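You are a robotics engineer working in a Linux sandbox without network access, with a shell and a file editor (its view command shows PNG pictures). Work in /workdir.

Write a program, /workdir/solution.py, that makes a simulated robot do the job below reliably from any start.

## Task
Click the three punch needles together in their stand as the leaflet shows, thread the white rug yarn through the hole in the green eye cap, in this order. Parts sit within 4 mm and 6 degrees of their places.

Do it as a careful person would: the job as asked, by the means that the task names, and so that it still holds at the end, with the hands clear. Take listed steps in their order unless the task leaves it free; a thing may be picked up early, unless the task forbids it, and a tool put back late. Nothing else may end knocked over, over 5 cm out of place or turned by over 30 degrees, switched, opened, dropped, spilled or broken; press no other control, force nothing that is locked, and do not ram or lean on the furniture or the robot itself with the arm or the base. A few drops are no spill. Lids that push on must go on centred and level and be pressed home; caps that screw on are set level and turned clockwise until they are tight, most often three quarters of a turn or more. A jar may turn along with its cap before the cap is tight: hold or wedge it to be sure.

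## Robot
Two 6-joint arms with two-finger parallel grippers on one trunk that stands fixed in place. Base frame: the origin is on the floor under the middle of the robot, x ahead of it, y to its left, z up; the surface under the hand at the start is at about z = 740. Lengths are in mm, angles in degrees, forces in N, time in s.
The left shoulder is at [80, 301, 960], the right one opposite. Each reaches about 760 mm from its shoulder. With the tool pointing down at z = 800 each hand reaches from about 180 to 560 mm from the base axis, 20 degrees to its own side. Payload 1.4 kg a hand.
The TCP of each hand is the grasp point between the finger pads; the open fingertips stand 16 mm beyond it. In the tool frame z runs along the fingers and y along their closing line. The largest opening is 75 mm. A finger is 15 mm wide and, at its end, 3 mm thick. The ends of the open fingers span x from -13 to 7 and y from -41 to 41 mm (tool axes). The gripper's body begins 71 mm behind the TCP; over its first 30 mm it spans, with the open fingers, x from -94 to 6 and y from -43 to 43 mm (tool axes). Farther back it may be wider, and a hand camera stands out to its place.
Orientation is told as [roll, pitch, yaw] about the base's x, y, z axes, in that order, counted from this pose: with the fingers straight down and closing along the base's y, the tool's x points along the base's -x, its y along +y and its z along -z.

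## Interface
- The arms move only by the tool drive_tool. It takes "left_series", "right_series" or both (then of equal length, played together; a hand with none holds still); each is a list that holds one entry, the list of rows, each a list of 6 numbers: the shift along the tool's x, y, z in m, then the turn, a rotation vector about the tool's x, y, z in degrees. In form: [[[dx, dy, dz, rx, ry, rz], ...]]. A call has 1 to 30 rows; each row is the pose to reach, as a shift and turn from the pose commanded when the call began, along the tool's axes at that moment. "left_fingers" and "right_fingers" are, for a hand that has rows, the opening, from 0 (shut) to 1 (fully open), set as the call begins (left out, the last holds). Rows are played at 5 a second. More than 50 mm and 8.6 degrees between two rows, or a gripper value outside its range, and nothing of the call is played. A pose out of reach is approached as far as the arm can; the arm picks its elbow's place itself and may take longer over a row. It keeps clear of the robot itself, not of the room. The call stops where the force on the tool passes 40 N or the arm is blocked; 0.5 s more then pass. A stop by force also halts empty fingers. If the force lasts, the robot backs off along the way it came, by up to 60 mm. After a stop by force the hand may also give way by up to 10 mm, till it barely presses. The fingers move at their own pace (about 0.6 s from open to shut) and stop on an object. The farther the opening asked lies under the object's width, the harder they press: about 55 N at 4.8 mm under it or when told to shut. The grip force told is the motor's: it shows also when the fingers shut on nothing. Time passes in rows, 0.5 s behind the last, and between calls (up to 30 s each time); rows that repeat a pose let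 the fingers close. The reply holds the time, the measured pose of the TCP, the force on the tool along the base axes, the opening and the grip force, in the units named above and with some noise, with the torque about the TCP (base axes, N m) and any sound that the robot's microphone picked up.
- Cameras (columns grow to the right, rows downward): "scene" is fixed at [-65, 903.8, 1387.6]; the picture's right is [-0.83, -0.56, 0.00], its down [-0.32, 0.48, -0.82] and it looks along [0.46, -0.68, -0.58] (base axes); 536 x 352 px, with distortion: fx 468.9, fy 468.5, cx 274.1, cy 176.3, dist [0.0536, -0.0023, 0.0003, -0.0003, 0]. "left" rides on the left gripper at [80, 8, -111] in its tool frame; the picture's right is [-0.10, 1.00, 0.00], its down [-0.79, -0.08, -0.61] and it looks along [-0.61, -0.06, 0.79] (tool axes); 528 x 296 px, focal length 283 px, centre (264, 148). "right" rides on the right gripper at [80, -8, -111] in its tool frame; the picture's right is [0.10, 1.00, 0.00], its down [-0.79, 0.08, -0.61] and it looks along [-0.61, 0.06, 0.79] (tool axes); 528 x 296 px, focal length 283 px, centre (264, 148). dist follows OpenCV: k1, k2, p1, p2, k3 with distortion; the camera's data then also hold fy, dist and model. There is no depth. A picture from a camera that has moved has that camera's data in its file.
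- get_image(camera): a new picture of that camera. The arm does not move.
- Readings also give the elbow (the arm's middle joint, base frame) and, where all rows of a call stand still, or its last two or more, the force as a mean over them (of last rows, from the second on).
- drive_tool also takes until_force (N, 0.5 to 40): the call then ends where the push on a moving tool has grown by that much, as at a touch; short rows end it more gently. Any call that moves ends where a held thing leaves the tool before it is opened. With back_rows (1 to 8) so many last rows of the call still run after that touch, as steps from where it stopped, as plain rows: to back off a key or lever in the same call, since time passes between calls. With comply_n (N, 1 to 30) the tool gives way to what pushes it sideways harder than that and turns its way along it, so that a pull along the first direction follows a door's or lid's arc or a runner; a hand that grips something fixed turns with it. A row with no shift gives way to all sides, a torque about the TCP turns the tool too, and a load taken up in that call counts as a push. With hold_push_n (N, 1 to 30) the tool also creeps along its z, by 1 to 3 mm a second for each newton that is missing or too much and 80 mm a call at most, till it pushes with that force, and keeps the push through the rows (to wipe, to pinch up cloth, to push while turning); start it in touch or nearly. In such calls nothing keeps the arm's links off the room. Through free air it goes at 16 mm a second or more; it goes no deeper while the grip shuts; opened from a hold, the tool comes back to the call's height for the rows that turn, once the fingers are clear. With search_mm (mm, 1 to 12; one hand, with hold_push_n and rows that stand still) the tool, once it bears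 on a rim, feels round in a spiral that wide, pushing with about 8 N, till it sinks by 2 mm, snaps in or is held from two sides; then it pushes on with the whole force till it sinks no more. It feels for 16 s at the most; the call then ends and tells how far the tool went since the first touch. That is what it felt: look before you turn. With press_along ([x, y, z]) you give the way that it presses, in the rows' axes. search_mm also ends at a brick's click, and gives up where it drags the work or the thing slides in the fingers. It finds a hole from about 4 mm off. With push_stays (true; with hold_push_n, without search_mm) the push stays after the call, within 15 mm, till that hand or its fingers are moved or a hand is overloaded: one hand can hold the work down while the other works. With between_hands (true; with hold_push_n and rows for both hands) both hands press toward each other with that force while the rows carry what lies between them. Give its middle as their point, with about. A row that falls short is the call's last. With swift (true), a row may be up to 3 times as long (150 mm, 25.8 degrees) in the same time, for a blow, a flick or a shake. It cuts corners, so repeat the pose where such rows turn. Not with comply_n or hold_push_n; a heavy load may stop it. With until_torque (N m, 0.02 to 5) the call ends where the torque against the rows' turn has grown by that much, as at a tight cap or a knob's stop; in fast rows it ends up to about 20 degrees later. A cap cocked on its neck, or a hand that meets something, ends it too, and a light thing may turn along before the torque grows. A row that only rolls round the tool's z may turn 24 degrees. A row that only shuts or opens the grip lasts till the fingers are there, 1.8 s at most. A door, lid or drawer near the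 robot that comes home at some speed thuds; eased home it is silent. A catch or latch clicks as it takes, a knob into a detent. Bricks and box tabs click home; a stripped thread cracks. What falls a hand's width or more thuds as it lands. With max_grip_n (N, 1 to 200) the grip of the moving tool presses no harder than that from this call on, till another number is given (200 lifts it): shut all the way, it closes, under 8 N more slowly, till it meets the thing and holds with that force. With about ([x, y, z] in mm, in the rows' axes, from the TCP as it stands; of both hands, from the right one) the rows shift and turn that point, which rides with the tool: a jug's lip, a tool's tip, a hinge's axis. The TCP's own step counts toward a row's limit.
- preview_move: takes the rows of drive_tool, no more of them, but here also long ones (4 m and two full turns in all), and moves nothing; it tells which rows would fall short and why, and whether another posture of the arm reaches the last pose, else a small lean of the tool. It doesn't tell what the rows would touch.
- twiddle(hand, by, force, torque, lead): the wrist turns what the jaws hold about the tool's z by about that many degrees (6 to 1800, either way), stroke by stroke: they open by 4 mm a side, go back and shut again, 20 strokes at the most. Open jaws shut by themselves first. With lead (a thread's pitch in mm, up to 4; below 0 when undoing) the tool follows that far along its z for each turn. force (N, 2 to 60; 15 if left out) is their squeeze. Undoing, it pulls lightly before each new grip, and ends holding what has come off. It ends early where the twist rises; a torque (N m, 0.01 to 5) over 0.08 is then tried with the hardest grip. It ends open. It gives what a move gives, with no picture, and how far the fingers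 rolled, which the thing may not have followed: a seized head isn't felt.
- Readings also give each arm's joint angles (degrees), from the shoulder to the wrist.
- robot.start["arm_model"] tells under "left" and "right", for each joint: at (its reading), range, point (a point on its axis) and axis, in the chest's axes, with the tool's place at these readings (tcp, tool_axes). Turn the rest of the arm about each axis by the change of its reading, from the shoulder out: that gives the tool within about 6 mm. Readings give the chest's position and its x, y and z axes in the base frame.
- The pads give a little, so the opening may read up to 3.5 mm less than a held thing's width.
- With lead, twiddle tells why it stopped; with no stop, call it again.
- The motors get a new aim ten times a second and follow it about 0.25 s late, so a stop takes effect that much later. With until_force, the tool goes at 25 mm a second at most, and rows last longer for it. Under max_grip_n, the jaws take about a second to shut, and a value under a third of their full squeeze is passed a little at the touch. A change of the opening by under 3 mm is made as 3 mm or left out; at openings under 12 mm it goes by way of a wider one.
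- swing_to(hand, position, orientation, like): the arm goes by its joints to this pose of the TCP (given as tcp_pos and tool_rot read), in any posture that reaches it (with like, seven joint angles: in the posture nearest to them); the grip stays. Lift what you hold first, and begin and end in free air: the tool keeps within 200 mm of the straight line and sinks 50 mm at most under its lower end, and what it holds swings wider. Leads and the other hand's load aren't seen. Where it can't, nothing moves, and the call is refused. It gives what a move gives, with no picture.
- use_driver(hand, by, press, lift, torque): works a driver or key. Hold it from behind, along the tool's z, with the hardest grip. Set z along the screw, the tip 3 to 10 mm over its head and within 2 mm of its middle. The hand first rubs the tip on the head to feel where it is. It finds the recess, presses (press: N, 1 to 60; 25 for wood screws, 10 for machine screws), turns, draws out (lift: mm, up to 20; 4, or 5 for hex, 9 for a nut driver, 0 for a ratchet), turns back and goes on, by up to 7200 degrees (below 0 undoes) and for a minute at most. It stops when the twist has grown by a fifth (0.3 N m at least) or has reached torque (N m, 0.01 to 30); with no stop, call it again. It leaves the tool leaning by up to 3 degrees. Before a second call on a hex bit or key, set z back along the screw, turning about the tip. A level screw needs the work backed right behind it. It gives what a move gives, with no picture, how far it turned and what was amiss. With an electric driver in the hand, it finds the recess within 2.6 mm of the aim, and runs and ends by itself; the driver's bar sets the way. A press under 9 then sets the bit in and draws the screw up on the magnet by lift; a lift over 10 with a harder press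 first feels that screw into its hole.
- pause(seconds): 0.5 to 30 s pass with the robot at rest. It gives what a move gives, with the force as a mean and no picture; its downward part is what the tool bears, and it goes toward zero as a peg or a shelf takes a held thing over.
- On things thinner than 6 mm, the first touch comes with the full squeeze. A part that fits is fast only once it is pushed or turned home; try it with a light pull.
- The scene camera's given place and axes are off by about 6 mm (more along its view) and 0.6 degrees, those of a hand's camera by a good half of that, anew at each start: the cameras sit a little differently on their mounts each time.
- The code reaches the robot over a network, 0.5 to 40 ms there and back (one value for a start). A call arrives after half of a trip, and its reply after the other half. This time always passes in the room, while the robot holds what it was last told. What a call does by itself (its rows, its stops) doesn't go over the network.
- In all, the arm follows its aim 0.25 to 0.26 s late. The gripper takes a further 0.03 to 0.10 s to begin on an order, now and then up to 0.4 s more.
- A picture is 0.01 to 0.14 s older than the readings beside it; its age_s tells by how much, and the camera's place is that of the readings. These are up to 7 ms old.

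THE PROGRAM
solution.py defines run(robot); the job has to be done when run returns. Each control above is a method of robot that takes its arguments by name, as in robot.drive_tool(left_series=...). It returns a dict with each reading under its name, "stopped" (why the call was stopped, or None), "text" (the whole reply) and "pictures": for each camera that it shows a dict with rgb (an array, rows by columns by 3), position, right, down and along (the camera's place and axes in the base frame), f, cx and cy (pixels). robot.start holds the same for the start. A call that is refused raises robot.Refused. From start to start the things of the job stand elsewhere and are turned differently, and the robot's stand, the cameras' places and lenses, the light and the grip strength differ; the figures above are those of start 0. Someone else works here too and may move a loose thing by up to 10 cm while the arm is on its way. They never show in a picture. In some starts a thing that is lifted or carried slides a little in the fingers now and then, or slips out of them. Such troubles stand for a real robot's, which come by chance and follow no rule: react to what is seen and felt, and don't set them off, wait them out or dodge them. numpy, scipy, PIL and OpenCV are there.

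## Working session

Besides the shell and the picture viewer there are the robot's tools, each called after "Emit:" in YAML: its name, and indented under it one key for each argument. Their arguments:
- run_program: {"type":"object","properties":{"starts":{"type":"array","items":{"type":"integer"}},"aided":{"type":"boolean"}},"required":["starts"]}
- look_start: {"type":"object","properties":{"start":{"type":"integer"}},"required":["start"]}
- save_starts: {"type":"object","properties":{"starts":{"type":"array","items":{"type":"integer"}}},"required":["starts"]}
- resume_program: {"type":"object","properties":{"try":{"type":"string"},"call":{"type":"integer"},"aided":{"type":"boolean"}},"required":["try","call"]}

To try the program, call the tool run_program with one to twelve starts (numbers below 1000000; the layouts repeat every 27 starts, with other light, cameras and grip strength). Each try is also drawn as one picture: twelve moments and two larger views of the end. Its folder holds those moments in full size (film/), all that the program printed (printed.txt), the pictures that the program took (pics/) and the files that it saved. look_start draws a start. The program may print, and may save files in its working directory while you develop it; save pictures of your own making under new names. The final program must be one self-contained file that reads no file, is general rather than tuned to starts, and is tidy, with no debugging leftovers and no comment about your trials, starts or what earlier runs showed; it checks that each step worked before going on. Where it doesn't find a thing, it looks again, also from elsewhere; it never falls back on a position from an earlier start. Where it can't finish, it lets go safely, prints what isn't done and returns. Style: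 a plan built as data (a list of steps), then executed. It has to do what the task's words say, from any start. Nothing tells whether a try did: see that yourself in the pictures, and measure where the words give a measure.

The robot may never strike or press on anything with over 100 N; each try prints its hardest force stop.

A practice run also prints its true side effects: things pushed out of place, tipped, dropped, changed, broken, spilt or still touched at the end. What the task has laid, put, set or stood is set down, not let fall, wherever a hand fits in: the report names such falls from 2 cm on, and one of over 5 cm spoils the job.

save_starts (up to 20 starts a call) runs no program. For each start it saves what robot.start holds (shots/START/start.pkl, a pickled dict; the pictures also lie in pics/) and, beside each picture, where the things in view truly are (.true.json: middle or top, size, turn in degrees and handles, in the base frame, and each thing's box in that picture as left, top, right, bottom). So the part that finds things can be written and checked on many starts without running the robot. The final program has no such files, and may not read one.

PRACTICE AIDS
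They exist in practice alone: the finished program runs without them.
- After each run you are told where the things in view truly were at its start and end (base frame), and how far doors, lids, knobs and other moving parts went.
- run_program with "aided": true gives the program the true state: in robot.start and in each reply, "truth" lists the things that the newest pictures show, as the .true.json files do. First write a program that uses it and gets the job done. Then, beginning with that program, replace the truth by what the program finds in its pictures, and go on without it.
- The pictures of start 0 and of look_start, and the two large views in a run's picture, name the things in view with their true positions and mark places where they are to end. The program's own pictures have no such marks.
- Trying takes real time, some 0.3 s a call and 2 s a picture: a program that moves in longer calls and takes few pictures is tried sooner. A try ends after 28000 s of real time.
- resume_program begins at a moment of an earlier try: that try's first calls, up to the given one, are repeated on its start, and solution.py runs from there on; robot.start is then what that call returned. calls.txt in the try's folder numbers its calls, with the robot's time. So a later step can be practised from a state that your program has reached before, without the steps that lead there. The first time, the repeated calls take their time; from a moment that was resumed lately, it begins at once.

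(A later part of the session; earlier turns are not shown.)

```bash
cd /workdir; cat src/p9*.py src/pd*.py
```

```text
# ---------------------------------------------------------------- choosing how to take a part

FINGER_TIP = np.array([[5.6, 0, 15], [-8.1, 0, 15]])
CLEAR, HOVER = 22.0, 50.0  # so far up the fingers are off a lying part, and so far they wait over it
ROLLS = np.arange(0.0, 360, 10)
SHOVE, RUN_UP = 36.0, 12.0  # how far a thing may be pushed, and from how far the fingers set out to it


@dataclass
class Grip:
    """How a kind of part is held."""
    width: float
    opening: float
    pad: tuple  # where its axis crosses the finger pads, in the tool frame
    middle: float  # the place on its axis that is held
    floor: float  # the fingertips stay above this place on its axis
    depth: float  # and reach at most so far past the axis when it lies on the table
    pitches: tuple  # angles between the fingers and its downward axis
    ahead: float = 0.0  # leaning fingers reach so much farther past its axis
    skew: float = 0.0  # degrees by which the fingers stand askew to it as it lies
    liking: float = 1.0
    spare: bool = False  # it serves only to move a lying part to a better place


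PAD = (-1.3, 0, 10)
GRIPS = {"point": Grip(15.5, 34, (-1.3, 0, 10.5), 0, -5, 6.1, both_ways(0, 15, 30, 45, 50, 55, 60, 65, 75, 90)),
         "handle": Grip(19.6, 44, (-1.5, 0, 8), 1.5, -30, 9, both_ways(0, 30, 52, 60, 70, 80, 90)),
         "cap": Grip(24, 44, PAD, 0, -4.4, 20, both_ways(0, 10, 20, 30, 40, 50), ahead=3)}
PRESS_GRIPS = {"handle": Grip(23, 44, (-1.3, 0, 9), 35, 15, 20, both_ways(0, 10, 20, 30)),
               "cap": Grip(24, 44, PAD, 0, -4.4, 20, both_ways(0, 10, 20, 30))}
SPARE_GRIPS = {
    kind: sorted((Grip(width, (width + 8) / math.cos(math.radians(skew)) + abs(skew) / 3.3, PAD, middle, -99, depth,
                       both_ways(43, 49, 56, 65, 77, 90, 103, 115, 124, 131, 137),
                       skew=skew, liking=liking * min(1, depth / 6) / (1 + abs(skew) / 40), spare=True)
                  for (width, middle, liking), depth, skew in itertools.product(places, depths, both_ways(0, 15, 30, 45))),
                 key=lambda grip: -grip.liking)
    for kind, places, depths in (("point", [(15.5, 0, 0.5), (3, -21, 0.4)], (6, 4, 3)),
                                 ("handle", [(19.6, 1.5, 0.5), (17, -17, 0.45), (17, 20, 0.45)], (8, 5, 3.3)), ("cap", [], ()))}
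SEATED = {"point": 7, "handle": 52, "cap": 44.5}  # height of a part's origin over that of what it sits on


def hold_for(grip, pitch):
    """A part's pose in the tool frame when it is held at a pitch."""
    R = about(1, 180 + pitch)
    corners, past = FINGER_TIP - grip.pad, R[:, 0] * np.sign(R[2, 0])
    along = max(grip.middle, grip.floor - (corners @ R[:, 2]).min())
    back = max(0, (corners @ past).max() - grip.depth) * (abs(pitch) > 42) - grip.ahead * min(1, abs(pitch) / 30)
    return pose(R, grip.pad - along * R[:, 2] + back * past)


def as_gripped(place, grip, roll):
    """The place that a part takes up in fingers that stand at a roll round it."""
    pivot = at(*carry(place, grip.middle * UP))
    return rolled(rolled(pivot, grip.skew) @ inverse(pivot) @ place, roll)


def support_of(name):
    part = PARTS[name]
    return {"point": "stand", "handle": f"{part.colour} point", "cap": f"{part.colour} handle"}[part.kind]


def seat_on_support(name):
    part = PARTS[name]
    return at(*(HOLES[part.colour] if part.kind == "point" else (0, 0)), SEATED[part.kind])


def seat_of(cell, name):
    """Where a part belongs, going by what is in place already."""
    support = support_of(name)
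    placed = support == "stand" or support in cell.known() and cell.parent(support) == support_of(support)
    return (cell.place(support) if placed else seat_of(cell, support)) @ seat_on_support(name)


def ease(cell, hand, stations, opening, loose, firm=()):
    """From 0 (impossible) to 1, how easily a tool passes through each series of poses (station, series, 4, 4).

    It may come close to the firm shapes, whose places are well known, and keeps farther off the loose ones.
    """
    if not stations.size:
        return np.zeros(0)
    q = cell.arms[hand].joints_for(stations)
    score = np.clip(joint_room(q).min(0) / 16 - 0.1, 0, 1) * (np.abs(np.diff(q, axis=0)).max((0, 2)) < 30)
    for bump in cell.arms[hand].bumps:
        offsets = offset_of(bump, stations)
        score /= 1 + 9 * ((norm(offsets[..., :3]) < 35) & (norm(offsets[..., 3:]) < 22)).any(0)
    balls = gripper_balls(hand, opening)
    wanted = np.concatenate([np.clip(2.4 - 0.08 * balls[:, 2], 1.2, 10), np.full(12, 20)])
    for postures in q:
        if (live := score > 0).any():
            rooms = cell.rooms(hand, postures[live], firm, balls, 21) / wanted
            score[live] = np.minimum(score[live], 1.4 * rooms.min(-1) - 0.4)
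        if (live := score > 0).any():
            rooms = clearance(*cell.arm_balls(hand, postures[live], balls), loose, 26) / (wanted + 5)
            score[live] = np.minimum(score[live], rooms.min(-1) + 0.1)
    return np.maximum(score, 0)


def raised(tools, height):
    """Tool poses on the way up from others, which begins square to the closing line of the fingers."""
    jaws = rot(tools)[..., 1]
    return shifted(tools, min(height, CLEAR) * unit(UP - jaws * jaws[..., 2:]) + max(height - CLEAR, 0) * UP)


def from_above(tools):
    return np.array([raised(tools, height) for height in (0, CLEAR, HOVER)])


@dataclass
class Grasp:
    hand: str
    grip: Grip
    pitch: float
    roll: float  # of the hand round the part's axis
    score: float


def seat_options(cell, hand, name, hold):
    """The ease of seating a held part at each roll."""
    tools = rolled(seat_of(cell, name), ROLLS) @ inverse(hold)
    return ease(cell, hand, from_above(tools), GRIPS[PARTS[name].kind].opening,
                cell.shapes([name, "stand"]), [cell.shape("stand")])


def pick_options(cell, hand, name, places, hold, opening, lean=30):
    """The ease of taking a part from each of some places, or of laying it there, with the jaws less than lean off level."""
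    tools = places @ inverse(hold)
    scores = np.clip(1 - np.abs(tools[:, 2, 1]) / math.sin(math.radians(lean)), 0, 1)
    scores[scores > 0] *= ease(cell, hand, from_above(tools[scores > 0]), opening, cell.shapes([name]))
    return scores


def seat_table(cell, name):
    """For each hand and pitch, the ease of seating a part that was taken at each roll."""
    grip, table = GRIPS[PARTS[name].kind], {}
    for hand, pitch in itertools.product(HANDS, grip.pitches):
        scores = seat_options(cell, hand, name, hold_for(grip, pitch))
        scores = np.minimum(scores, ndimage.uniform_filter1d(scores, 3, mode="wrap"))
        table[hand, pitch] = np.maximum(scores, np.roll(scores, len(ROLLS) // 2) if PARTS[name].kind == "cap" else scores.max())
    return table


def pick_grasps(cell, name, shift=np.zeros(3)):
    """The grasps by which a part can be taken from where it is, or from so far off, the easiest first."""
    kind, place, grasps = PARTS[name].kind, shifted(cell.place(name), shift), []
    usual = [GRIPS[kind], replace(GRIPS[kind], opening=GRIPS[kind].width + 7, liking=0.4)]
    for grip in usual + (SPARE_GRIPS[kind] if abs(place[2, 2]) < 0.5 else []):
        if grip.spare and any(grasp.score > 0.6 * grip.liking for grasp in grasps):
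            break
        rolls = np.arange(0.0, 360, 5) if grip.spare else ROLLS
        holds = np.array([hold_for(grip, pitch) for pitch in grip.pitches]).repeat(len(rolls), 0)
        pitches, rolls = np.repeat(grip.pitches, len(rolls)), np.tile(rolls, len(grip.pitches))
        for hand in HANDS:
            scores = pick_options(cell, hand, name, as_gripped(place, grip, rolls), holds, grip.opening, 60 if grip.spare else 30)
            scores *= grip.liking * (1 - np.abs(pitches) / 150 * (kind == "cap"))
            grasps += [Grasp(hand, grip, *values) for values in zip(pitches, rolls, scores) if values[-1] > 0]
    return sorted(grasps, key=lambda grasp: -grasp.score)


def best_score(grasps):
    return grasps[0].score if grasps else 0


def both(first, second):
    """The ease of doing two things."""
    return np.minimum(first, second) + 0.2 * first * second


def best_direct(grasps, table):
    """The grasp that serves best both to pick a part up and to seat it."""
    def seating(grasp):
        return 0 if grasp.grip.spare else table[grasp.hand, grasp.pitch][round(grasp.roll / 10)]

    return max((replace(grasp, score=both(grasp.score, seating(grasp))) for grasp in grasps), key=lambda grasp: grasp.score)


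def free_spots(cell, count, room, skip=()):
    """Random spots on the table, among the things of the job, with so much room round them."""
    low, high = cell.span
    spots = np.column_stack([cell.rng.uniform(low[:2], high[:2], (count, 2)), np.full(count, TABLE + 8)])
    return spots[clearance(spots, 0, cell.shapes(skip), room + 1) > room]


def relay_places(cell, name, table, count=900):
    """Free places on the table from which a part could be taken and seated, and how easily."""
    part, grip, places, scores = PARTS[name], GRIPS[PARTS[name].kind], [], []
    for hand in HANDS:
        pitches = [pitch for pitch in grip.pitches if (abs(pitch) >= 45) != (part.kind == "cap")]
        for pitch in sorted(pitches, key=lambda pitch: -table[hand, pitch].max())[:4]:
            spots = free_spots(cell, count, 20 - part.stages[0, 0], [name])
            if cell.yarn is not None:
                spots = spots[norm(spots[:, None] - cell.yarn[::3]).min(-1) > 55]
            rolls = cell.rng.choice(ROLLS if part.kind == "cap" else [90, 270], len(spots))
            places.append(lying(part, spots, cell.rng.uniform(0, 360, len(spots))))
            scores.append(both(pick_options(cell, hand, name, rolled(places[-1], rolls), hold_for(grip, pitch), grip.opening),
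                               table[hand, pitch][np.round(rolls / 10).astype(int)]))
    return np.concatenate(places), np.concatenate(scores)


def plan_laying(cell, hand, name, hold, roll, places, scores):
    """The score and the pose of the best of some rated places for laying a part down that is held so."""
    best = np.argsort(-scores)[:max(400, np.sum(scores > 0.1))]
    rolls = np.array([roll, roll + 180] if PARTS[name].kind == "cap" else [90, 270])
    places = rolled(places[best, None], rolls).reshape(-1, 4, 4)
    scores = both(np.repeat(scores[best], 2) + 0.02, pick_options(cell, hand, name, places, hold, GRIPS[PARTS[name].kind].opening))
    scores /= 1 + norm(pos(places) - pos(cell.place(name))) / 2500
    return scores.max(), places[scores.argmax()]


def plan_relay(cell, name, grasps, rated):
    """The best grasp for moving a part to one of some rated places, and that place."""
    offers, tried = [], set()
    for grasp in grasps:
        if (sort := (grasp.hand, grasp.pitch // 25, grasp.roll // 90)) not in tried and len(tried) < 10:
            tried.add(sort)
            score, place = plan_laying(cell, grasp.hand, name, hold_for(grasp.grip, grasp.pitch), grasp.roll, *rated)
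            offers.append((replace(grasp, score=both(grasp.score, score)), place))
    return max(offers, key=lambda offer: offer[0].score)


@dataclass
class Shove:
    """A way to push a thing along the table with shut fingers."""
    hand: str
    push: np.ndarray
    tool: np.ndarray  # where the fingers meet it
    score: float


def plan_shove(cell, hand, name, shape, push, count=100000):
    """The easiest way for a hand to push a thing of some shape by its middle."""
    way, middle, reaches = unit(push), pos(shape.place), np.arange(100.0)
    face, top = middle - way * reaches[shape.distance(middle - reaches[:, None] * way) < 0.5].max(), 2 * (middle[2] - TABLE)
    attitudes = frame_along(cell.rng.normal(size=(count, 3)) * [1, 1, 0] - UP) @ about(2, cell.rng.uniform(0, 360, count))
    rooms = joint_room(solve_joints(hand, pose(attitudes, face - RUN_UP * way - spin(attitudes, FINGER_TIP.mean(0)))))
    attitudes = attitudes[np.argsort(rooms <= 0, kind="stable")[:6000]]
    balls = carry(pose(attitudes, np.zeros(3)), gripper_balls(hand, 0)[:, :3])
    heights = balls[..., 2] - balls[..., 2].min(-1, keepdims=True) + min(0.4 * top, 9)
    first = np.arange(len(balls)), np.argmax(balls @ way - 999 * (heights > 1.1 * top), -1)
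    tools = pose(attitudes, face * [1, 1, 0] + (TABLE + heights[first])[:, None] * UP - balls[first])
    scores = np.clip(2 - heights[first] / 25, 0.3, 1) * np.minimum(-1.4 * attitudes[:, 2, 2], 1)
    for gone in (0 * push, push):
        obstacles = [*cell.shapes([name]), replace(shape, place=shifted(shape.place, gone))]
        live = np.flatnonzero(scores > 0)
        scores[live] = np.minimum(scores[live], ease(cell, hand, from_above(shifted(tools[live], gone - RUN_UP * way)), 0, obstacles))
    return Shove(hand, push, tools[scores.argmax()], scores.max())


def plan_press(cell, name):
    """The grasp from above in which pressing down bends an arm least."""
    grip, place, grasps = PRESS_GRIPS[PARTS[name].kind], cell.place(name), []
    for hand, pitch in itertools.product(HANDS, grip.pitches):
        tools = rolled(place, ROLLS) @ inverse(hold_for(grip, pitch))
        scores = ease(cell, hand, from_above(tools), grip.opening, cell.shapes([name, "stand"]), [cell.shape("stand")])
        for roll, score, tool in zip(ROLLS[scores > 0], scores[scores > 0], tools[scores > 0]):
            bend = np.abs(jacobian(hand, cell.arms[hand].joints_for(tool))[2] / STIFFNESS)
            grasps.append(Grasp(hand, grip, pitch, roll, score / (1 + 5 * norm(bend)) / (1 + abs(pitch) / 60)))
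    if not grasps:
        raise Trouble(f"no hand can get over the {name}")
    return max(grasps, key=lambda grasp: grasp.score * cell.rng.uniform(0.9, 1))
# ---------------------------------------------------------------- the plan


@dataclass
class Step:
    words: str
    action: callable
    subject: str = None  # when this is undone, so is the step
    arguments: tuple = ()
    stage: str = ""  # within a stage, the steps on one subject need not wait for those on another
    vital: bool = True  # the later steps cannot do without it
    tries: int = 6
    failures: int = 0
    done: bool = False


def finish(cell):
    for hand in HANDS:
        cell.park(hand)


def make_plan(cell):
    """The leaflet's steps, each for the three needles, the hardest to get at first; then the yarn."""
    def remoteness(colour):
        return carry(cell.place("stand"), [*HOLES[colour], 0])[0] + 40 * (colour == "blue")

    def squaring(name, subject, stage=""):
        return Step(f"turn the eye of the {name} across the stand", square_eye, subject, (name,), stage, vital=False, tries=2)

    plan, colours = [Step("find the stand", find_stand, "stand")], sorted(COLOURS, key=remoteness, reverse=True)
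    for kind in KINDS:
        if kind == "handle":
            loose = [(f"{colours[k]} handle", colours[:k]) for k in (1, 2)] + [(f"{colour} cap", colours) for colour in colours]
            plan += [Step(f"lay the {name} handy", make_handy, None, (name, before), vital=False, tries=2) for name, before in loose]
        for name in (f"{colour} {kind}" for colour in colours):
            plan.append(Step(f"put the {name} in its place", set_in_place, name, (name,), kind))
            if kind != "point":
                plan.append(Step(f"click the {name} home", click, name, (name,), kind, vital=False, tries=4))
            if kind == "cap":
                plan.append(squaring(name, name, kind))
    return plan + [Step("take the end of the yarn", take_yarn, "yarn"),
                   Step("push the yarn into the green eye", feed_yarn, "yarn"),
                   Step("draw the yarn through the green eye", draw_yarn, "yarn"),
                   *(squaring(f"{colour} cap", "yarn") for colour in COLOURS),
                   Step("see that the yarn stays in the green eye", check_yarn, "yarn"),
                   Step("take the hands away", finish)]


def put_aside(cell, name):
    """Lay a held part down wherever it can be taken again, as flat and as low as its hold allows."""
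    hand = cell.parent(name)
    check_hold(cell, name)
    flat, scores = relay_places(cell, name, seat_table(cell, name))
    for tilt, height in ((0, 0), (0, 5), (0, 12), (35, 0), (45, 0), (60, 0)):
        places = flat @ nudge([0, 0, 0, -tilt, 0, 0])
        places = shifted(places, np.maximum(TABLE - PARTS[name].lowest(places), height)[:, None] * UP)
        score, place = plan_laying(cell, hand, name, cell.belief.relative(name), 0, places, scores)
        if score > 0:
            return lay_down(cell, name, place)
    raise Trouble(f"there is no place to lay the {name}")


def back_off(cell, hand):
    """Lift a hand out from among the things; an empty one close to the other arm goes the way that parts them most."""
    arm, other = cell.arms[hand], cell.arm_shapes(OTHER[hand])
    ways = np.array([HOVER * UP, HOVER / 3 * UP])
    if cell.is_empty(hand) and clearance(*cell.arm_balls(hand, arm.q, cell.hand_balls(hand)), other).min() < 40:
        ways = unit(cell.rng.normal(size=(150, 3)) + 0.5 * UP) * HOVER
        q = arm.joints_for(shifted(arm.tool, np.array([0.15, 0.5, 1])[:, None, None] * ways))
        ways = ways[np.argsort(-np.nan_to_num(cell.room(hand, q, cell.obstacles(hand), reach=60).sum(0), nan=-999))]
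    elif pos(arm.tool)[2] > STAND_TOP + 150:
        return
    for way in ways[joint_room(arm.joints_for(shifted(arm.tool, ways))) > 0][:1]:
        arm.slide(shifted(arm.tool, way), pace=8)


def clear_hand(cell, hand):
    """Leave a hand empty and out of the way, with what it held laid down."""
    arm = cell.arms[hand]
    if cell.is_empty(hand):
        if np.abs(arm.q - PARK).max() < 3:
            return
        if arm.opening == 0 and arm.gap > 2:
            arm.set_fingers(arm.gap + 16)
    elif cell.yarn_hand == hand:
        if cell.threaded is not None:
            return leave_yarn(cell, hand)
        if norm(carry(arm.tool, cell.held) - pos(eye_of(cell))).min() < 10:
            arm.slide(arm.tool @ at(*(cell.held[0] - cell.held[-1])), pace=5)
    back_off(cell, hand)
    for name in cell.held_by(hand):
        put_aside(cell, name)
    if cell.yarn_hand == hand:
        lay_yarn(cell)
    cell.park(hand)


def recover(cell):
    """Clear both hands, trying again where that goes wrong itself."""
    for hand in sorted(HANDS, key=cell.is_empty, reverse=True) * 3:
        try:
            clear_hand(cell, hand)
        except (Trouble, cell.robot.Refused) as trouble:
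            print(f"While clearing the {hand} hand: {trouble}")


def next_step(plan):
    """The first step that is not done; one that has failed twice lets the others of its stage go first."""
    waiting = [step for step in plan if not step.done and (step.vital or step.failures < step.tries)]
    ready = [step for k, step in enumerate(waiting) if k == 0 or step.stage and step.stage == waiting[0].stage
             and all(earlier.subject != step.subject for earlier in waiting[:k])]
    return min(ready, key=lambda step: step.failures // 2, default=None)


def execute(cell, plan):
    """Do the steps, until none is left or a vital one keeps failing; tells whether none is left."""
    while step := next_step(plan):
        if step.failures >= step.tries:
            return False
        try:
            if step.failures and step.action is set_in_place:
                check_support(cell, step.subject)
            step.action(cell, *step.arguments)
            step.done = True
        except (Trouble, cell.robot.Refused) as trouble:
            print(f"Could not {step.words}: {trouble}")
            step.failures += 1
            recover(cell)
            undone = ["yarn", *(name for name in PARTS if not cell.is_seated(name))] + ["stand"] * (cell.stand_misses > 0)
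            for other in plan:
                other.done &= other.subject not in undone
    return True


def run(robot):
    cell = Cell(robot)
    plan = [Step("look the table over", survey)]
    if execute(cell, plan):
        plan += make_plan(cell)
        execute(cell, plan)
    for step in plan:
        if not step.done:
            print(f"Not done: {step.words}")
```

View /workdir/v/m.png

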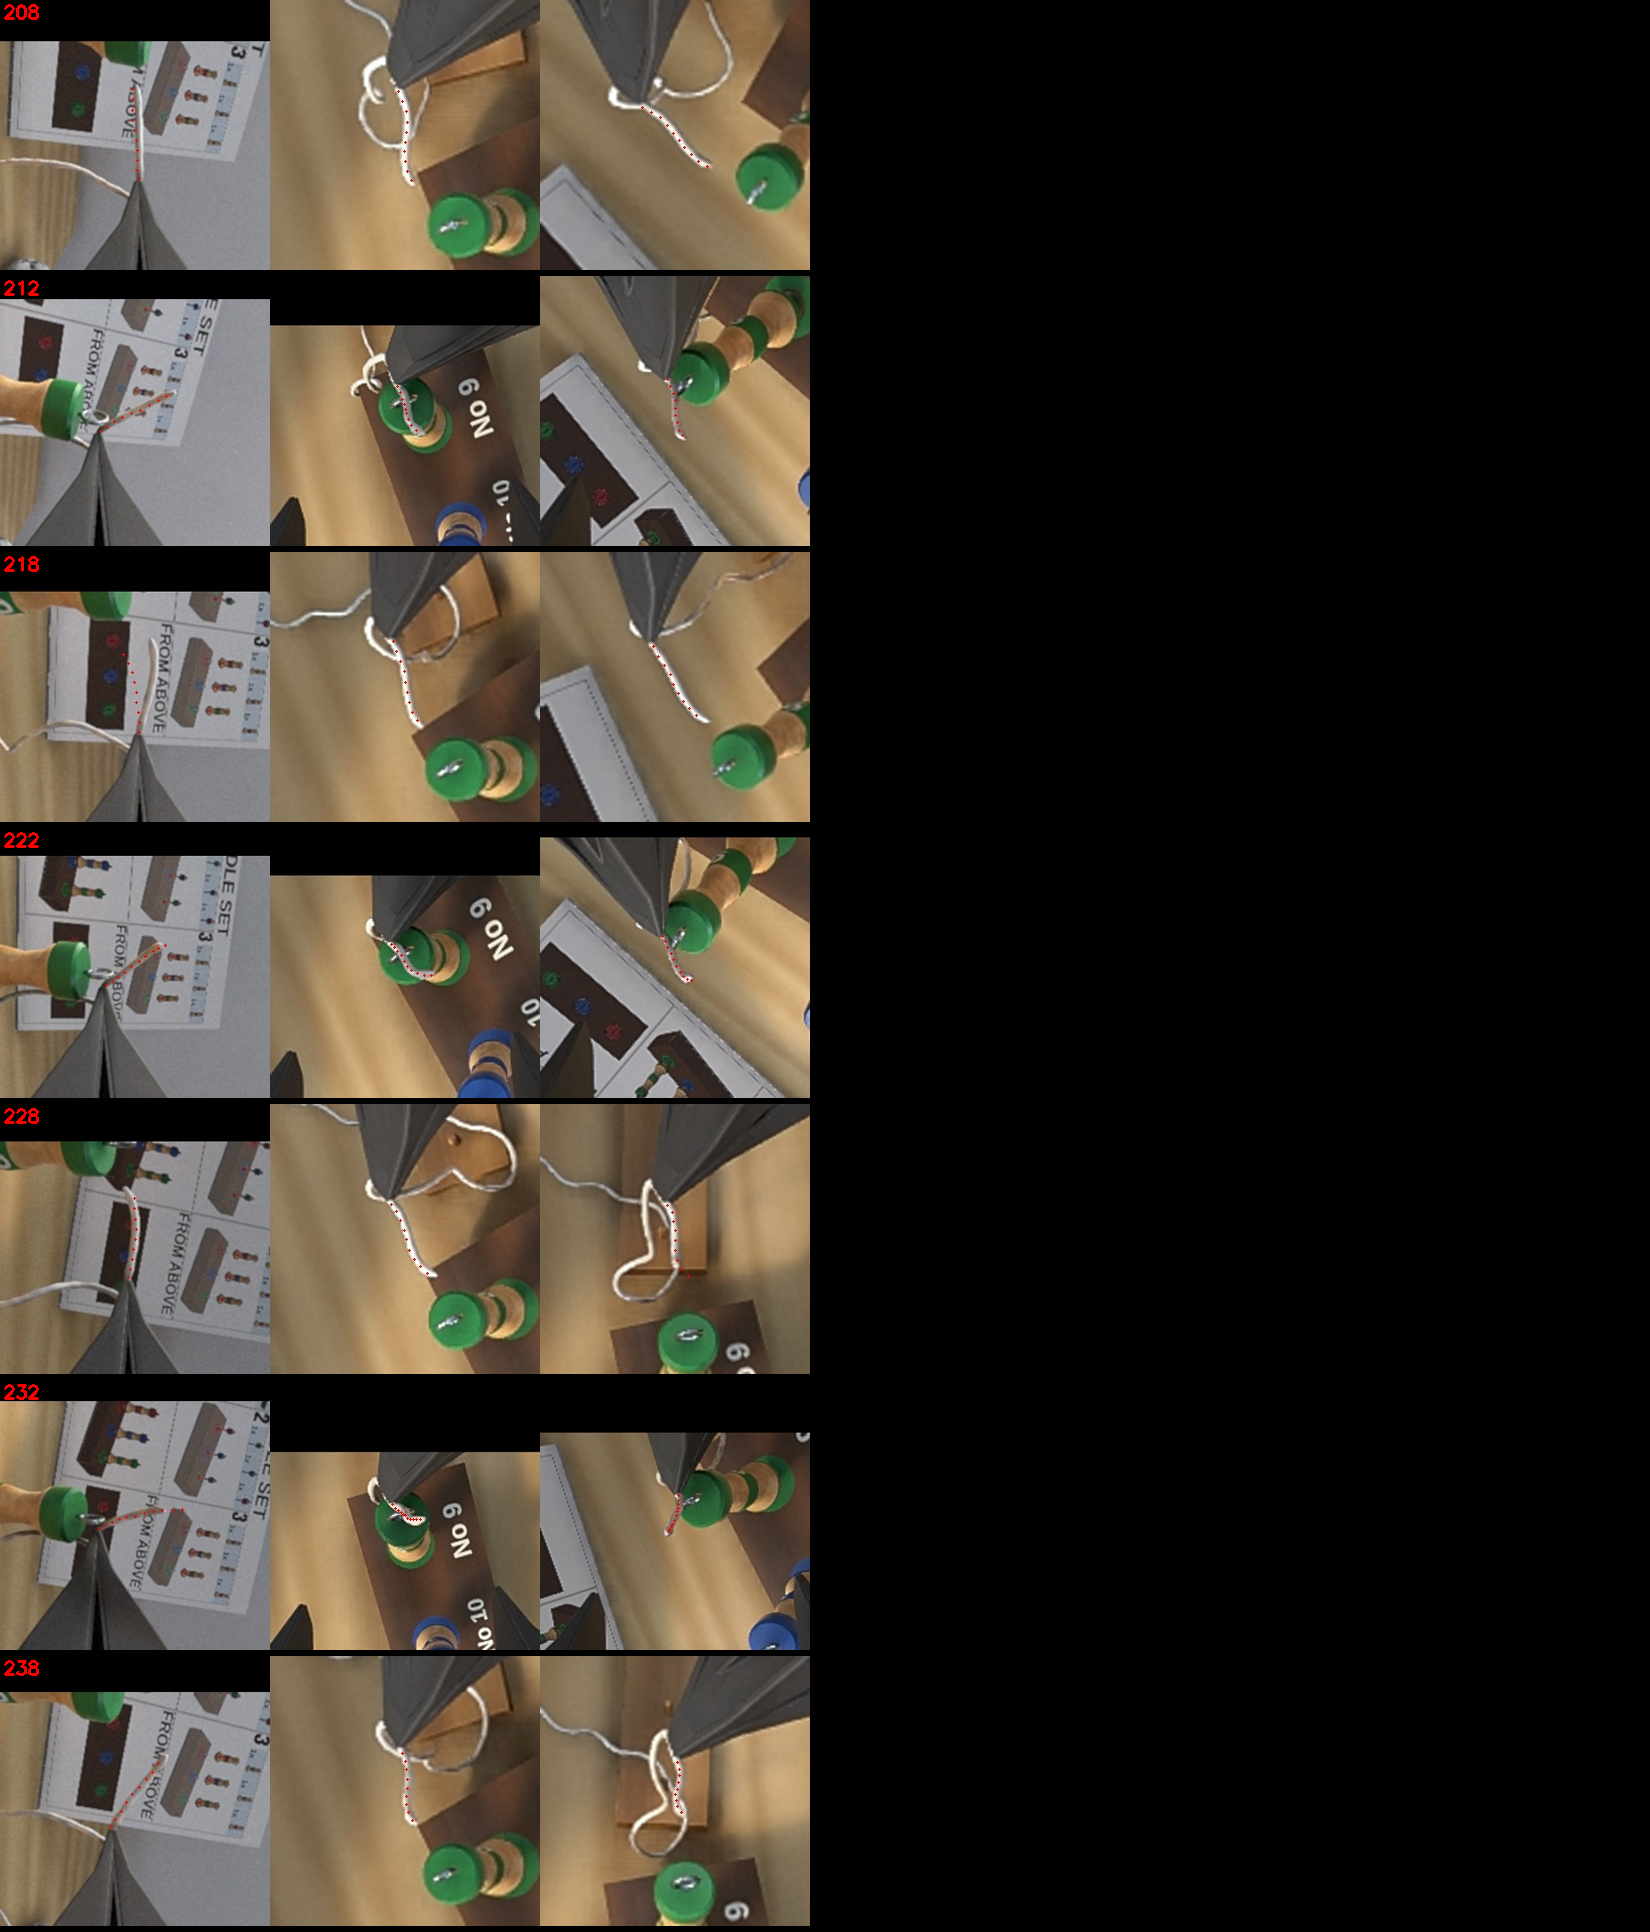

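```bash
cd /workdir; cat dev/full.py; cat dev/ymont.py; cat dev/t_push.py; cat dev/ck.py
```

```text
def show_line(cell,pics,lines,tag,centre):
    ims=[]
    for p in pics:
        u=np.round(np.clip(p.project(centre),0,p.size)).astype(int);h=int(np.clip(55*p.f[0]/norm(p.local(centre)),30,130));s=270/(2*h)
        im=cv2.copyMakeBorder(p.rgb.clip(0,255).astype(np.uint8)[...,::-1],300,300,300,300,0)
        im=cv2.resize(im[u[1]+300-h:u[1]+300+h,u[0]+300-h:u[0]+300+h],(270,270),interpolation=cv2.INTER_CUBIC)
        for P,c in zip(lines,((0,0,255),(255,0,0))):
            for v in p.project(P[::2]): cv2.circle(im,tuple(int(x) for x in np.round(np.clip((v-u+h+.5)*s-.5,-999,999))),1,c,-1)
        ims.append(im)
    SHOT[0]+=1;cv2.imwrite(f'y{SHOT[0]:03d}_{tag}.jpg',np.hstack(ims))
CELL=[None]
def yarn_truth(cell):
    t=truth_of(cell,'white rug yarn');c=truth_of(cell,'green cap')
    return '' if not(t and c) else f"capyaw {c['yaw']:.0f} tip {np.round(np.array(t['corners'][2])-c['centre'])}" if 'corners' in t else ''
def instrument():
    g=globals()
    trace_all([n for n in ['survey','locate','confirm_part','note_parts','read_eye','close_on','pick','lay_down','seat','check_place','make_handy','set_in_place','click','plan_press','square_eye','eye_error','find_yarn','hand_over','take_end','pinch_yarn','lay_yarn','take_yarn','feed_yarn','draw_yarn','leave_yarn','hanging_end','recover','put_aside','find_stand','check_yarn','check_support','shove','get_at','push_in'] if n in g])
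    def after(name,fn):
        old=g[name]
        def new(*a,**k):
            r=old(*a,**k);fn(r,*a);return r
        g[name]=new
    ind=lambda *a:log('  '*DEPTH[0],*a)
    def held(r,cell,pics,*a):
        L=carry(cell.arms[cell.yarn_hand].tool,r);show_line(cell,pics,[L],'held',L[len(L)//2])
        ind(f'held {SHOT[0]} {length_of(r):.0f}mm',r[[0,len(r)//2,-1]].round(1).tolist(),'in eye frame',carry(inverse(eye_of(cell)),L[[0,-1]]).round(1).tolist(),yarn_truth(cell))
    after('held_end',held)
    after('level_end',lambda r,cell,p:held(r,cell,[p]))
    after('plan_shove',lambda r,cell,hand,n,sh,push:ind('shove',hand,n,push.round(),round(r.score,2)));after('find_block',lambda r,cell:ind('block',(pos(cell.furniture['point block'][0].place)-cell.block_home).round(),truth_of(cell,'point block')))
    def through(r,cell,pics):
        show_line(cell,pics,r or [],'through',pos(eye_of(cell)))
        ind(f'through {SHOT[0]}',r and [(round(length_of(x)),carry(inverse(eye_of(cell)),x[-1]).round().tolist()) for x in r],yarn_truth(cell))
    after('through_eye',through)
    after('plan_feed',lambda r,cell,hand,held:ind('feed',hand,round(r[0],2),None if r[1] is None else ('out' if r[1]@eye_of(cell)[:3,0]>0 else 'in',round(angle_between(r[2][:,2],-UP)))))
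    after('plan_take',lambda r,cell,hand,far,n=4000:n>2000 and ind('take',hand,round(r[0],2),carry(inverse(eye_of(cell))@r[1],YARN_PAD).round()))
    after('plan_pull',lambda r,cell,hand,w:ind('pull',hand,round(w),carry(inverse(eye_of(cell))@r,YARN_PAD).round()))
    after('plan_pinch',lambda r,*a:r.score>0 and ind('pinch',r.hand,r.out,r.side,r.angles.round(),round(r.score,2)))
    after('eye_error',lambda r,cell,n:ind('eye error',round(r,1)))
    after('best_direct',lambda r,*a:ind('direct',r.hand,r.pitch,r.roll,round(r.score,2)))
    after('find_yarn',lambda r,cell:r and ind('yarn end',cell.yarn[0].round(),'dir',round(bearing(cell.yarn[0]-point_along(cell.yarn,40))),'len',round(length_of(cell.yarn))))
    cal=g['calibrate']
    def calibrate(cell,pics):
        keep=[dict(p.__dict__,rgb=p.rgb.astype(np.float16),maps={}) for p in pics];pickle.dump(keep,open('survey.pkl','wb'));del keep
        cal(cell,pics);log('known',len(cell.known()),'missing',set(THINGS)-set(cell.known()),'furniture',list(cell.furniture),np.round(getattr(cell,'fits',0),2),'yarn',None if cell.yarn is None else (cell.yarn[0].round(),round(length_of(cell.yarn))))
    g['calibrate']=calibrate
    def stepped(fn):
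        def call(cell,*a):
            if cell.robot.n>CAP: raise RuntimeError('cap')
            checkpoint(cell,f'{cell.robot.n:04d}',[(s.words,s.done,s.failures) for s in PLANNED[0]]);return fn(cell,*a)
        return call
    for n in ('make_handy','set_in_place','click','square_eye','take_yarn','feed_yarn','draw_yarn','check_yarn'): g[n]=stepped(g[n])
    ex=g['execute']
    def execute(cell,plan): PLANNED[0]=plan;CELL[0]=cell;return ex(cell,plan)
    g['execute']=execute
CAP=1350;PLANNED=[[]];real_run=run
def print(*a):
    if not a[0].startswith('Not done'): log('PRINT',*a)
def resume_point(robot):
    import glob
    best=[]
    for d in RESUMES:
        times={int(l.split()[0]):float(l.split()[1]) for l in open(f'/workdir/runs/{d}/calls.txt') if l[0].isdigit()}
        best+=[(abs(times.get(int(f[-8:-4]),-99)-robot.start['time']),f) for f in glob.glob(f'/workdir/runs/{d}/ck_*.pkl')]
    log('resume',min(best));return min(best)[1]
def run(robot):
    import builtins
    robot=Recorder(robot);instrument();t=time.process_time();robot.last=robot.start
    try:
        if robot.start['time']>1:
            path=resume_point(robot);cell,done=restore(robot,path)
            old=not hasattr(cell,'clicked')
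            if old:
                first=pickle.load(open(path[:path.rindex('/')]+'/rec.pkl','rb'))[2]['pictures']
                cell.__dict__.update(held=None,threaded=None,pinch=None,yarn_hand=None,clicked={n for n in PARTS if cell.is_seated(n)},gains={h:white_balance(Picture(first[h],h).rgb) for h in HANDS})
            plan=[Step("look the table over",survey,done=True)]+make_plan(cell)
            if old:
                for s in plan: s.done=s.subject!='yarn' and s.action is not finish
            else:
                for s,(w,d,f) in zip(plan,done): s.done=d and w==s.words
            FIX(cell,plan);execute(cell,plan)
        else: real_run(robot)
    except Exception: log(traceback.format_exc());builtins.print(traceback.format_exc()[-300:])
    left=[s.words for s in PLANNED[0] if not s.done]
    msg=f'END calls {robot.n} cpu {time.process_time()-t:.0f} fails {sum(s.failures for s in PLANNED[0])} left {len(left)} {left[:1]}';log(msg);builtins.print(msg)
RESUMES=['035_start26','035_start20','035_start8','035_start16']
def FIX(cell,plan): pass
import sys,glob,cv2,numpy as np
d=sys.argv[1];ks=[int(x) for x in sys.argv[2:]]
ims=[]
for f in sorted(glob.glob(f'/workdir/runs/{d}/y[0-9]*.jpg')):
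    k=int(f.split('/')[-1][1:4])
    if ks and k not in ks: continue
    im=cv2.imread(f);cv2.putText(im,str(k),(3,18),0,.6,(0,0,255),2);ims.append(im)
W=max(1620,max(i.shape[1] for i in ims));rows=[];row=[]
for im in ims:
    if sum(i.shape[1]+6 for i in row)+im.shape[1]>W: rows.append(row);row=[]
    row.append(im)
rows.append(row)
out=np.zeros((276*len(rows),W+30,3),np.uint8)
for r,row in enumerate(rows):
    x=0
    for im in row: out[276*r:276*r+270,x:x+im.shape[1]]=im;x+=im.shape[1]+6
cv2.imwrite('/workdir/v/m.png',out)
from looks import *
import re,ast
def attempts(d):
    L=open(f'/workdir/runs/{d}/log.txt').read().split('\n');f=False;out=[];hand=None
    for l in L:
        if '>feed_yarn' in l: f=True;pre=None
        if re.search('>draw_yarn|>recover|>lay_yarn',l): f=False
        if not f: continue
        if m:=re.match(r' *feed (\w+)',l): hand=m[1]
        if m:=re.match(r' *held (\d+) (\d+)mm (\[\[.*?\]\]) in eye frame (\[\[.*?\]\])',l):
            e=np.array(ast.literal_eval(m[4]));h=np.array(ast.literal_eval(m[3]))
            if abs(e[0,0])>30: pre=(int(m[1]),h,e)
            elif pre: out.append((hand,*pre,int(m[1]),e));pre=None
    return out
for d in sys.argv[1:]:
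    A=attempts(d)
    if not A: continue
    R=list(records(d));ims=[i for i,r in enumerate(R) if r[0]=='get_image']
    LK={}
    want={a[1]+1 for a in A}
    for k,n,cell,p,T in looks(d):
        if k in want: LK[k]=(cell,p)
    for hand,k,h,e,k2,e2 in A:
        cell,p=LK[k+1]
        # the call of that picture
        i=[i for i in ims if hand+'_joint angles' in R[i-1][2] and np.abs(np.delete(R[i-1][2][hand+'_joint angles'],2)-p.postures[hand]).max()<0.45][0]
        j=i-1
        while R[j][0]!='get_image': j-=1
        print(d,k,hand,'q',p.postures[hand].round(),'after',e2.round().tolist())
        E=inverse(eye_of(cell));slack=np.zeros(6);prev=None
        for c in range(j-12,i):
            n,kw,r=R[c]
            if n!='drive_tool' or hand+'_series' not in kw: continue
            told=pose(told_rotation(r[hand+'_tool_rot']),r[hand+'_tcp_pos']);m=np.delete(r[hand+'_joint angles'],2);x=solve_joints(hand,told);m=x if np.all(np.abs(x-m)<.6) else m
            if prev is not None: slack=np.clip(slack+m-prev,-PLAY,PLAY)
            prev=m
            if c>j:
                T=E@cell.belief.tool(hand,m-slack)
                print('    ',c,np.shape(kw[hand+'_series'])[1],'tip',carry(T,h[-1]).round(1),'root',carry(T,h[0]).round(1),'f',np.round(r.get(hand+'_mean force') or r[hand+'_ft_force']))
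from looks import *
import glob,plot,os
def ck(d,n=None):
    fs=sorted(glob.glob(f'/workdir/runs/{d}/ck_*.pkl'));f=fs[0] if n is None else [x for x in fs if int(x[-8:-4])<=n][-1]
    return Un(open(f,'rb')).load()[1]
def plan_image(cell,pics,s=None):
    for p in pics: cell.situate(p)
    tot=w=0
    for p in pics:
        im,k=in_plan(p,p.rgb,TABLE+5);k=k**3;tot=tot+im*k[...,None];w=w+k[...,None]
    im=cv2.resize((tot/(w+1e-9)).clip(0,255).astype(np.uint8)[...,::-1],None,fx=1.5,fy=1.5)
    px=lambda P:np.round(((np.asarray(P)[...,:2]-PLAN_CORNER)/PLAN_STEP+.5)*1.5).astype(np.int32)
    for n,shapes in list(cell.furniture.items())+[('stand',[cell.shape('stand')])]:
        for b in shapes:
            if isinstance(b,Box): cv2.polylines(im,[cv2.convexHull(px(carry(b.place,np.array(list(itertools.product((-.5,.5),repeat=3)))*b.size)))],True,{'leaflet':(255,0,0),'skein':(0,0,255),'point block':(0,160,0),'handle rest':(255,0,255)}.get(n,(0,255,255)),1)
    for n in cell.known():
        if n in PARTS: cv2.circle(im,tuple(px(pos(cell.place(n)))),9,(0,0,0),1)
    if cell.yarn is not None: cv2.polylines(im,[px(cell.yarn)],False,(0,0,255),1);cv2.circle(im,tuple(px(cell.yarn[0])),4,(255,0,0),1)
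    im=np.ascontiguousarray(np.rot90(im[:,::1][::-1],1)[:, :])
    if s is not None: cv2.putText(im,str(s),(5,20),0,.7,(0,0,255),2)
    return im
def draw_boxes(cell,p,names=None,scale=1.5):
    im=cv2.resize(p.rgb.clip(0,255).astype(np.uint8)[...,::-1],None,fx=scale,fy=scale,interpolation=cv2.INTER_CUBIC)
    C=np.array(list(itertools.product((-.5,.5),repeat=3)))
    for n,shapes in cell.furniture.items():
        if names and n not in names: continue
        for b in shapes:
            if not isinstance(b,Box): continue
            for a,c in itertools.combinations(C,2):
                if np.abs(a-c).sum()==1:
                    P=carry(b.place,np.linspace(a,c,80)*b.size);P=P[p.local(P)[:,2]>20]
                    for u in p.project(P): cv2.circle(im,tuple(int(x) for x in np.round(np.clip((u+.5)*scale-.5,-9999,9999))),1,{'leaflet':(255,0,0),'skein':(0,0,255),'point block':(0,160,0),'handle rest':(255,0,255)}.get(n,(0,255,255)),-1)
    return im
def edge_crop(cell,p,n,half=40,scale=4):
    T=cell.belief.place(n,p.postures);o=OTHER[p.camera]
    sh=[THINGS[x].shape(cell.belief.place(x,p.postures)) for x in cell.known() if x!=n]+cell.screens()+arm_shapes(o,p.postures[o],cell.arms[o].tool,cell.arms[o].gap)
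    s=cell.sight(p,n,cell.belief.doubts(p,[n])[n],sh);T=p.place@s.relative;th=cell.thing(n)
    E=th.trace(p,T,2,sh);c=carry(T,th.middles().mean(0));u=np.round(p.project(c)).astype(int);im=crop(p,c,half,scale)
    px=lambda v:tuple(int(x) for x in np.round((v-u+half+.5)*scale-.5))
    own=[] if th.stages is None else [Lathe(T,th.stages+[.4,-.4,-.8])]
    for d in th.drums:
        P=carry(T,d.outline(carry(inverse(T),pos(p.place)))[0]);P=P[p.shows(P,3)];P=P[~hidden_by(sh+own,pos(p.place),P)]
        for v in p.project(P): cv2.circle(im,px(v),1,(0,0,255),-1)
    for v,m in zip(p.project(carry(T,E.points)),E.misses(T)): cv2.circle(im,px(v),1,(0,255,0) if abs(m)<1.1 else (0,255,255),-1)
    cv2.putText(im,f'{s.hits}/{s.looked}',(3,14),0,.5,(255,255,255),1);return im
```

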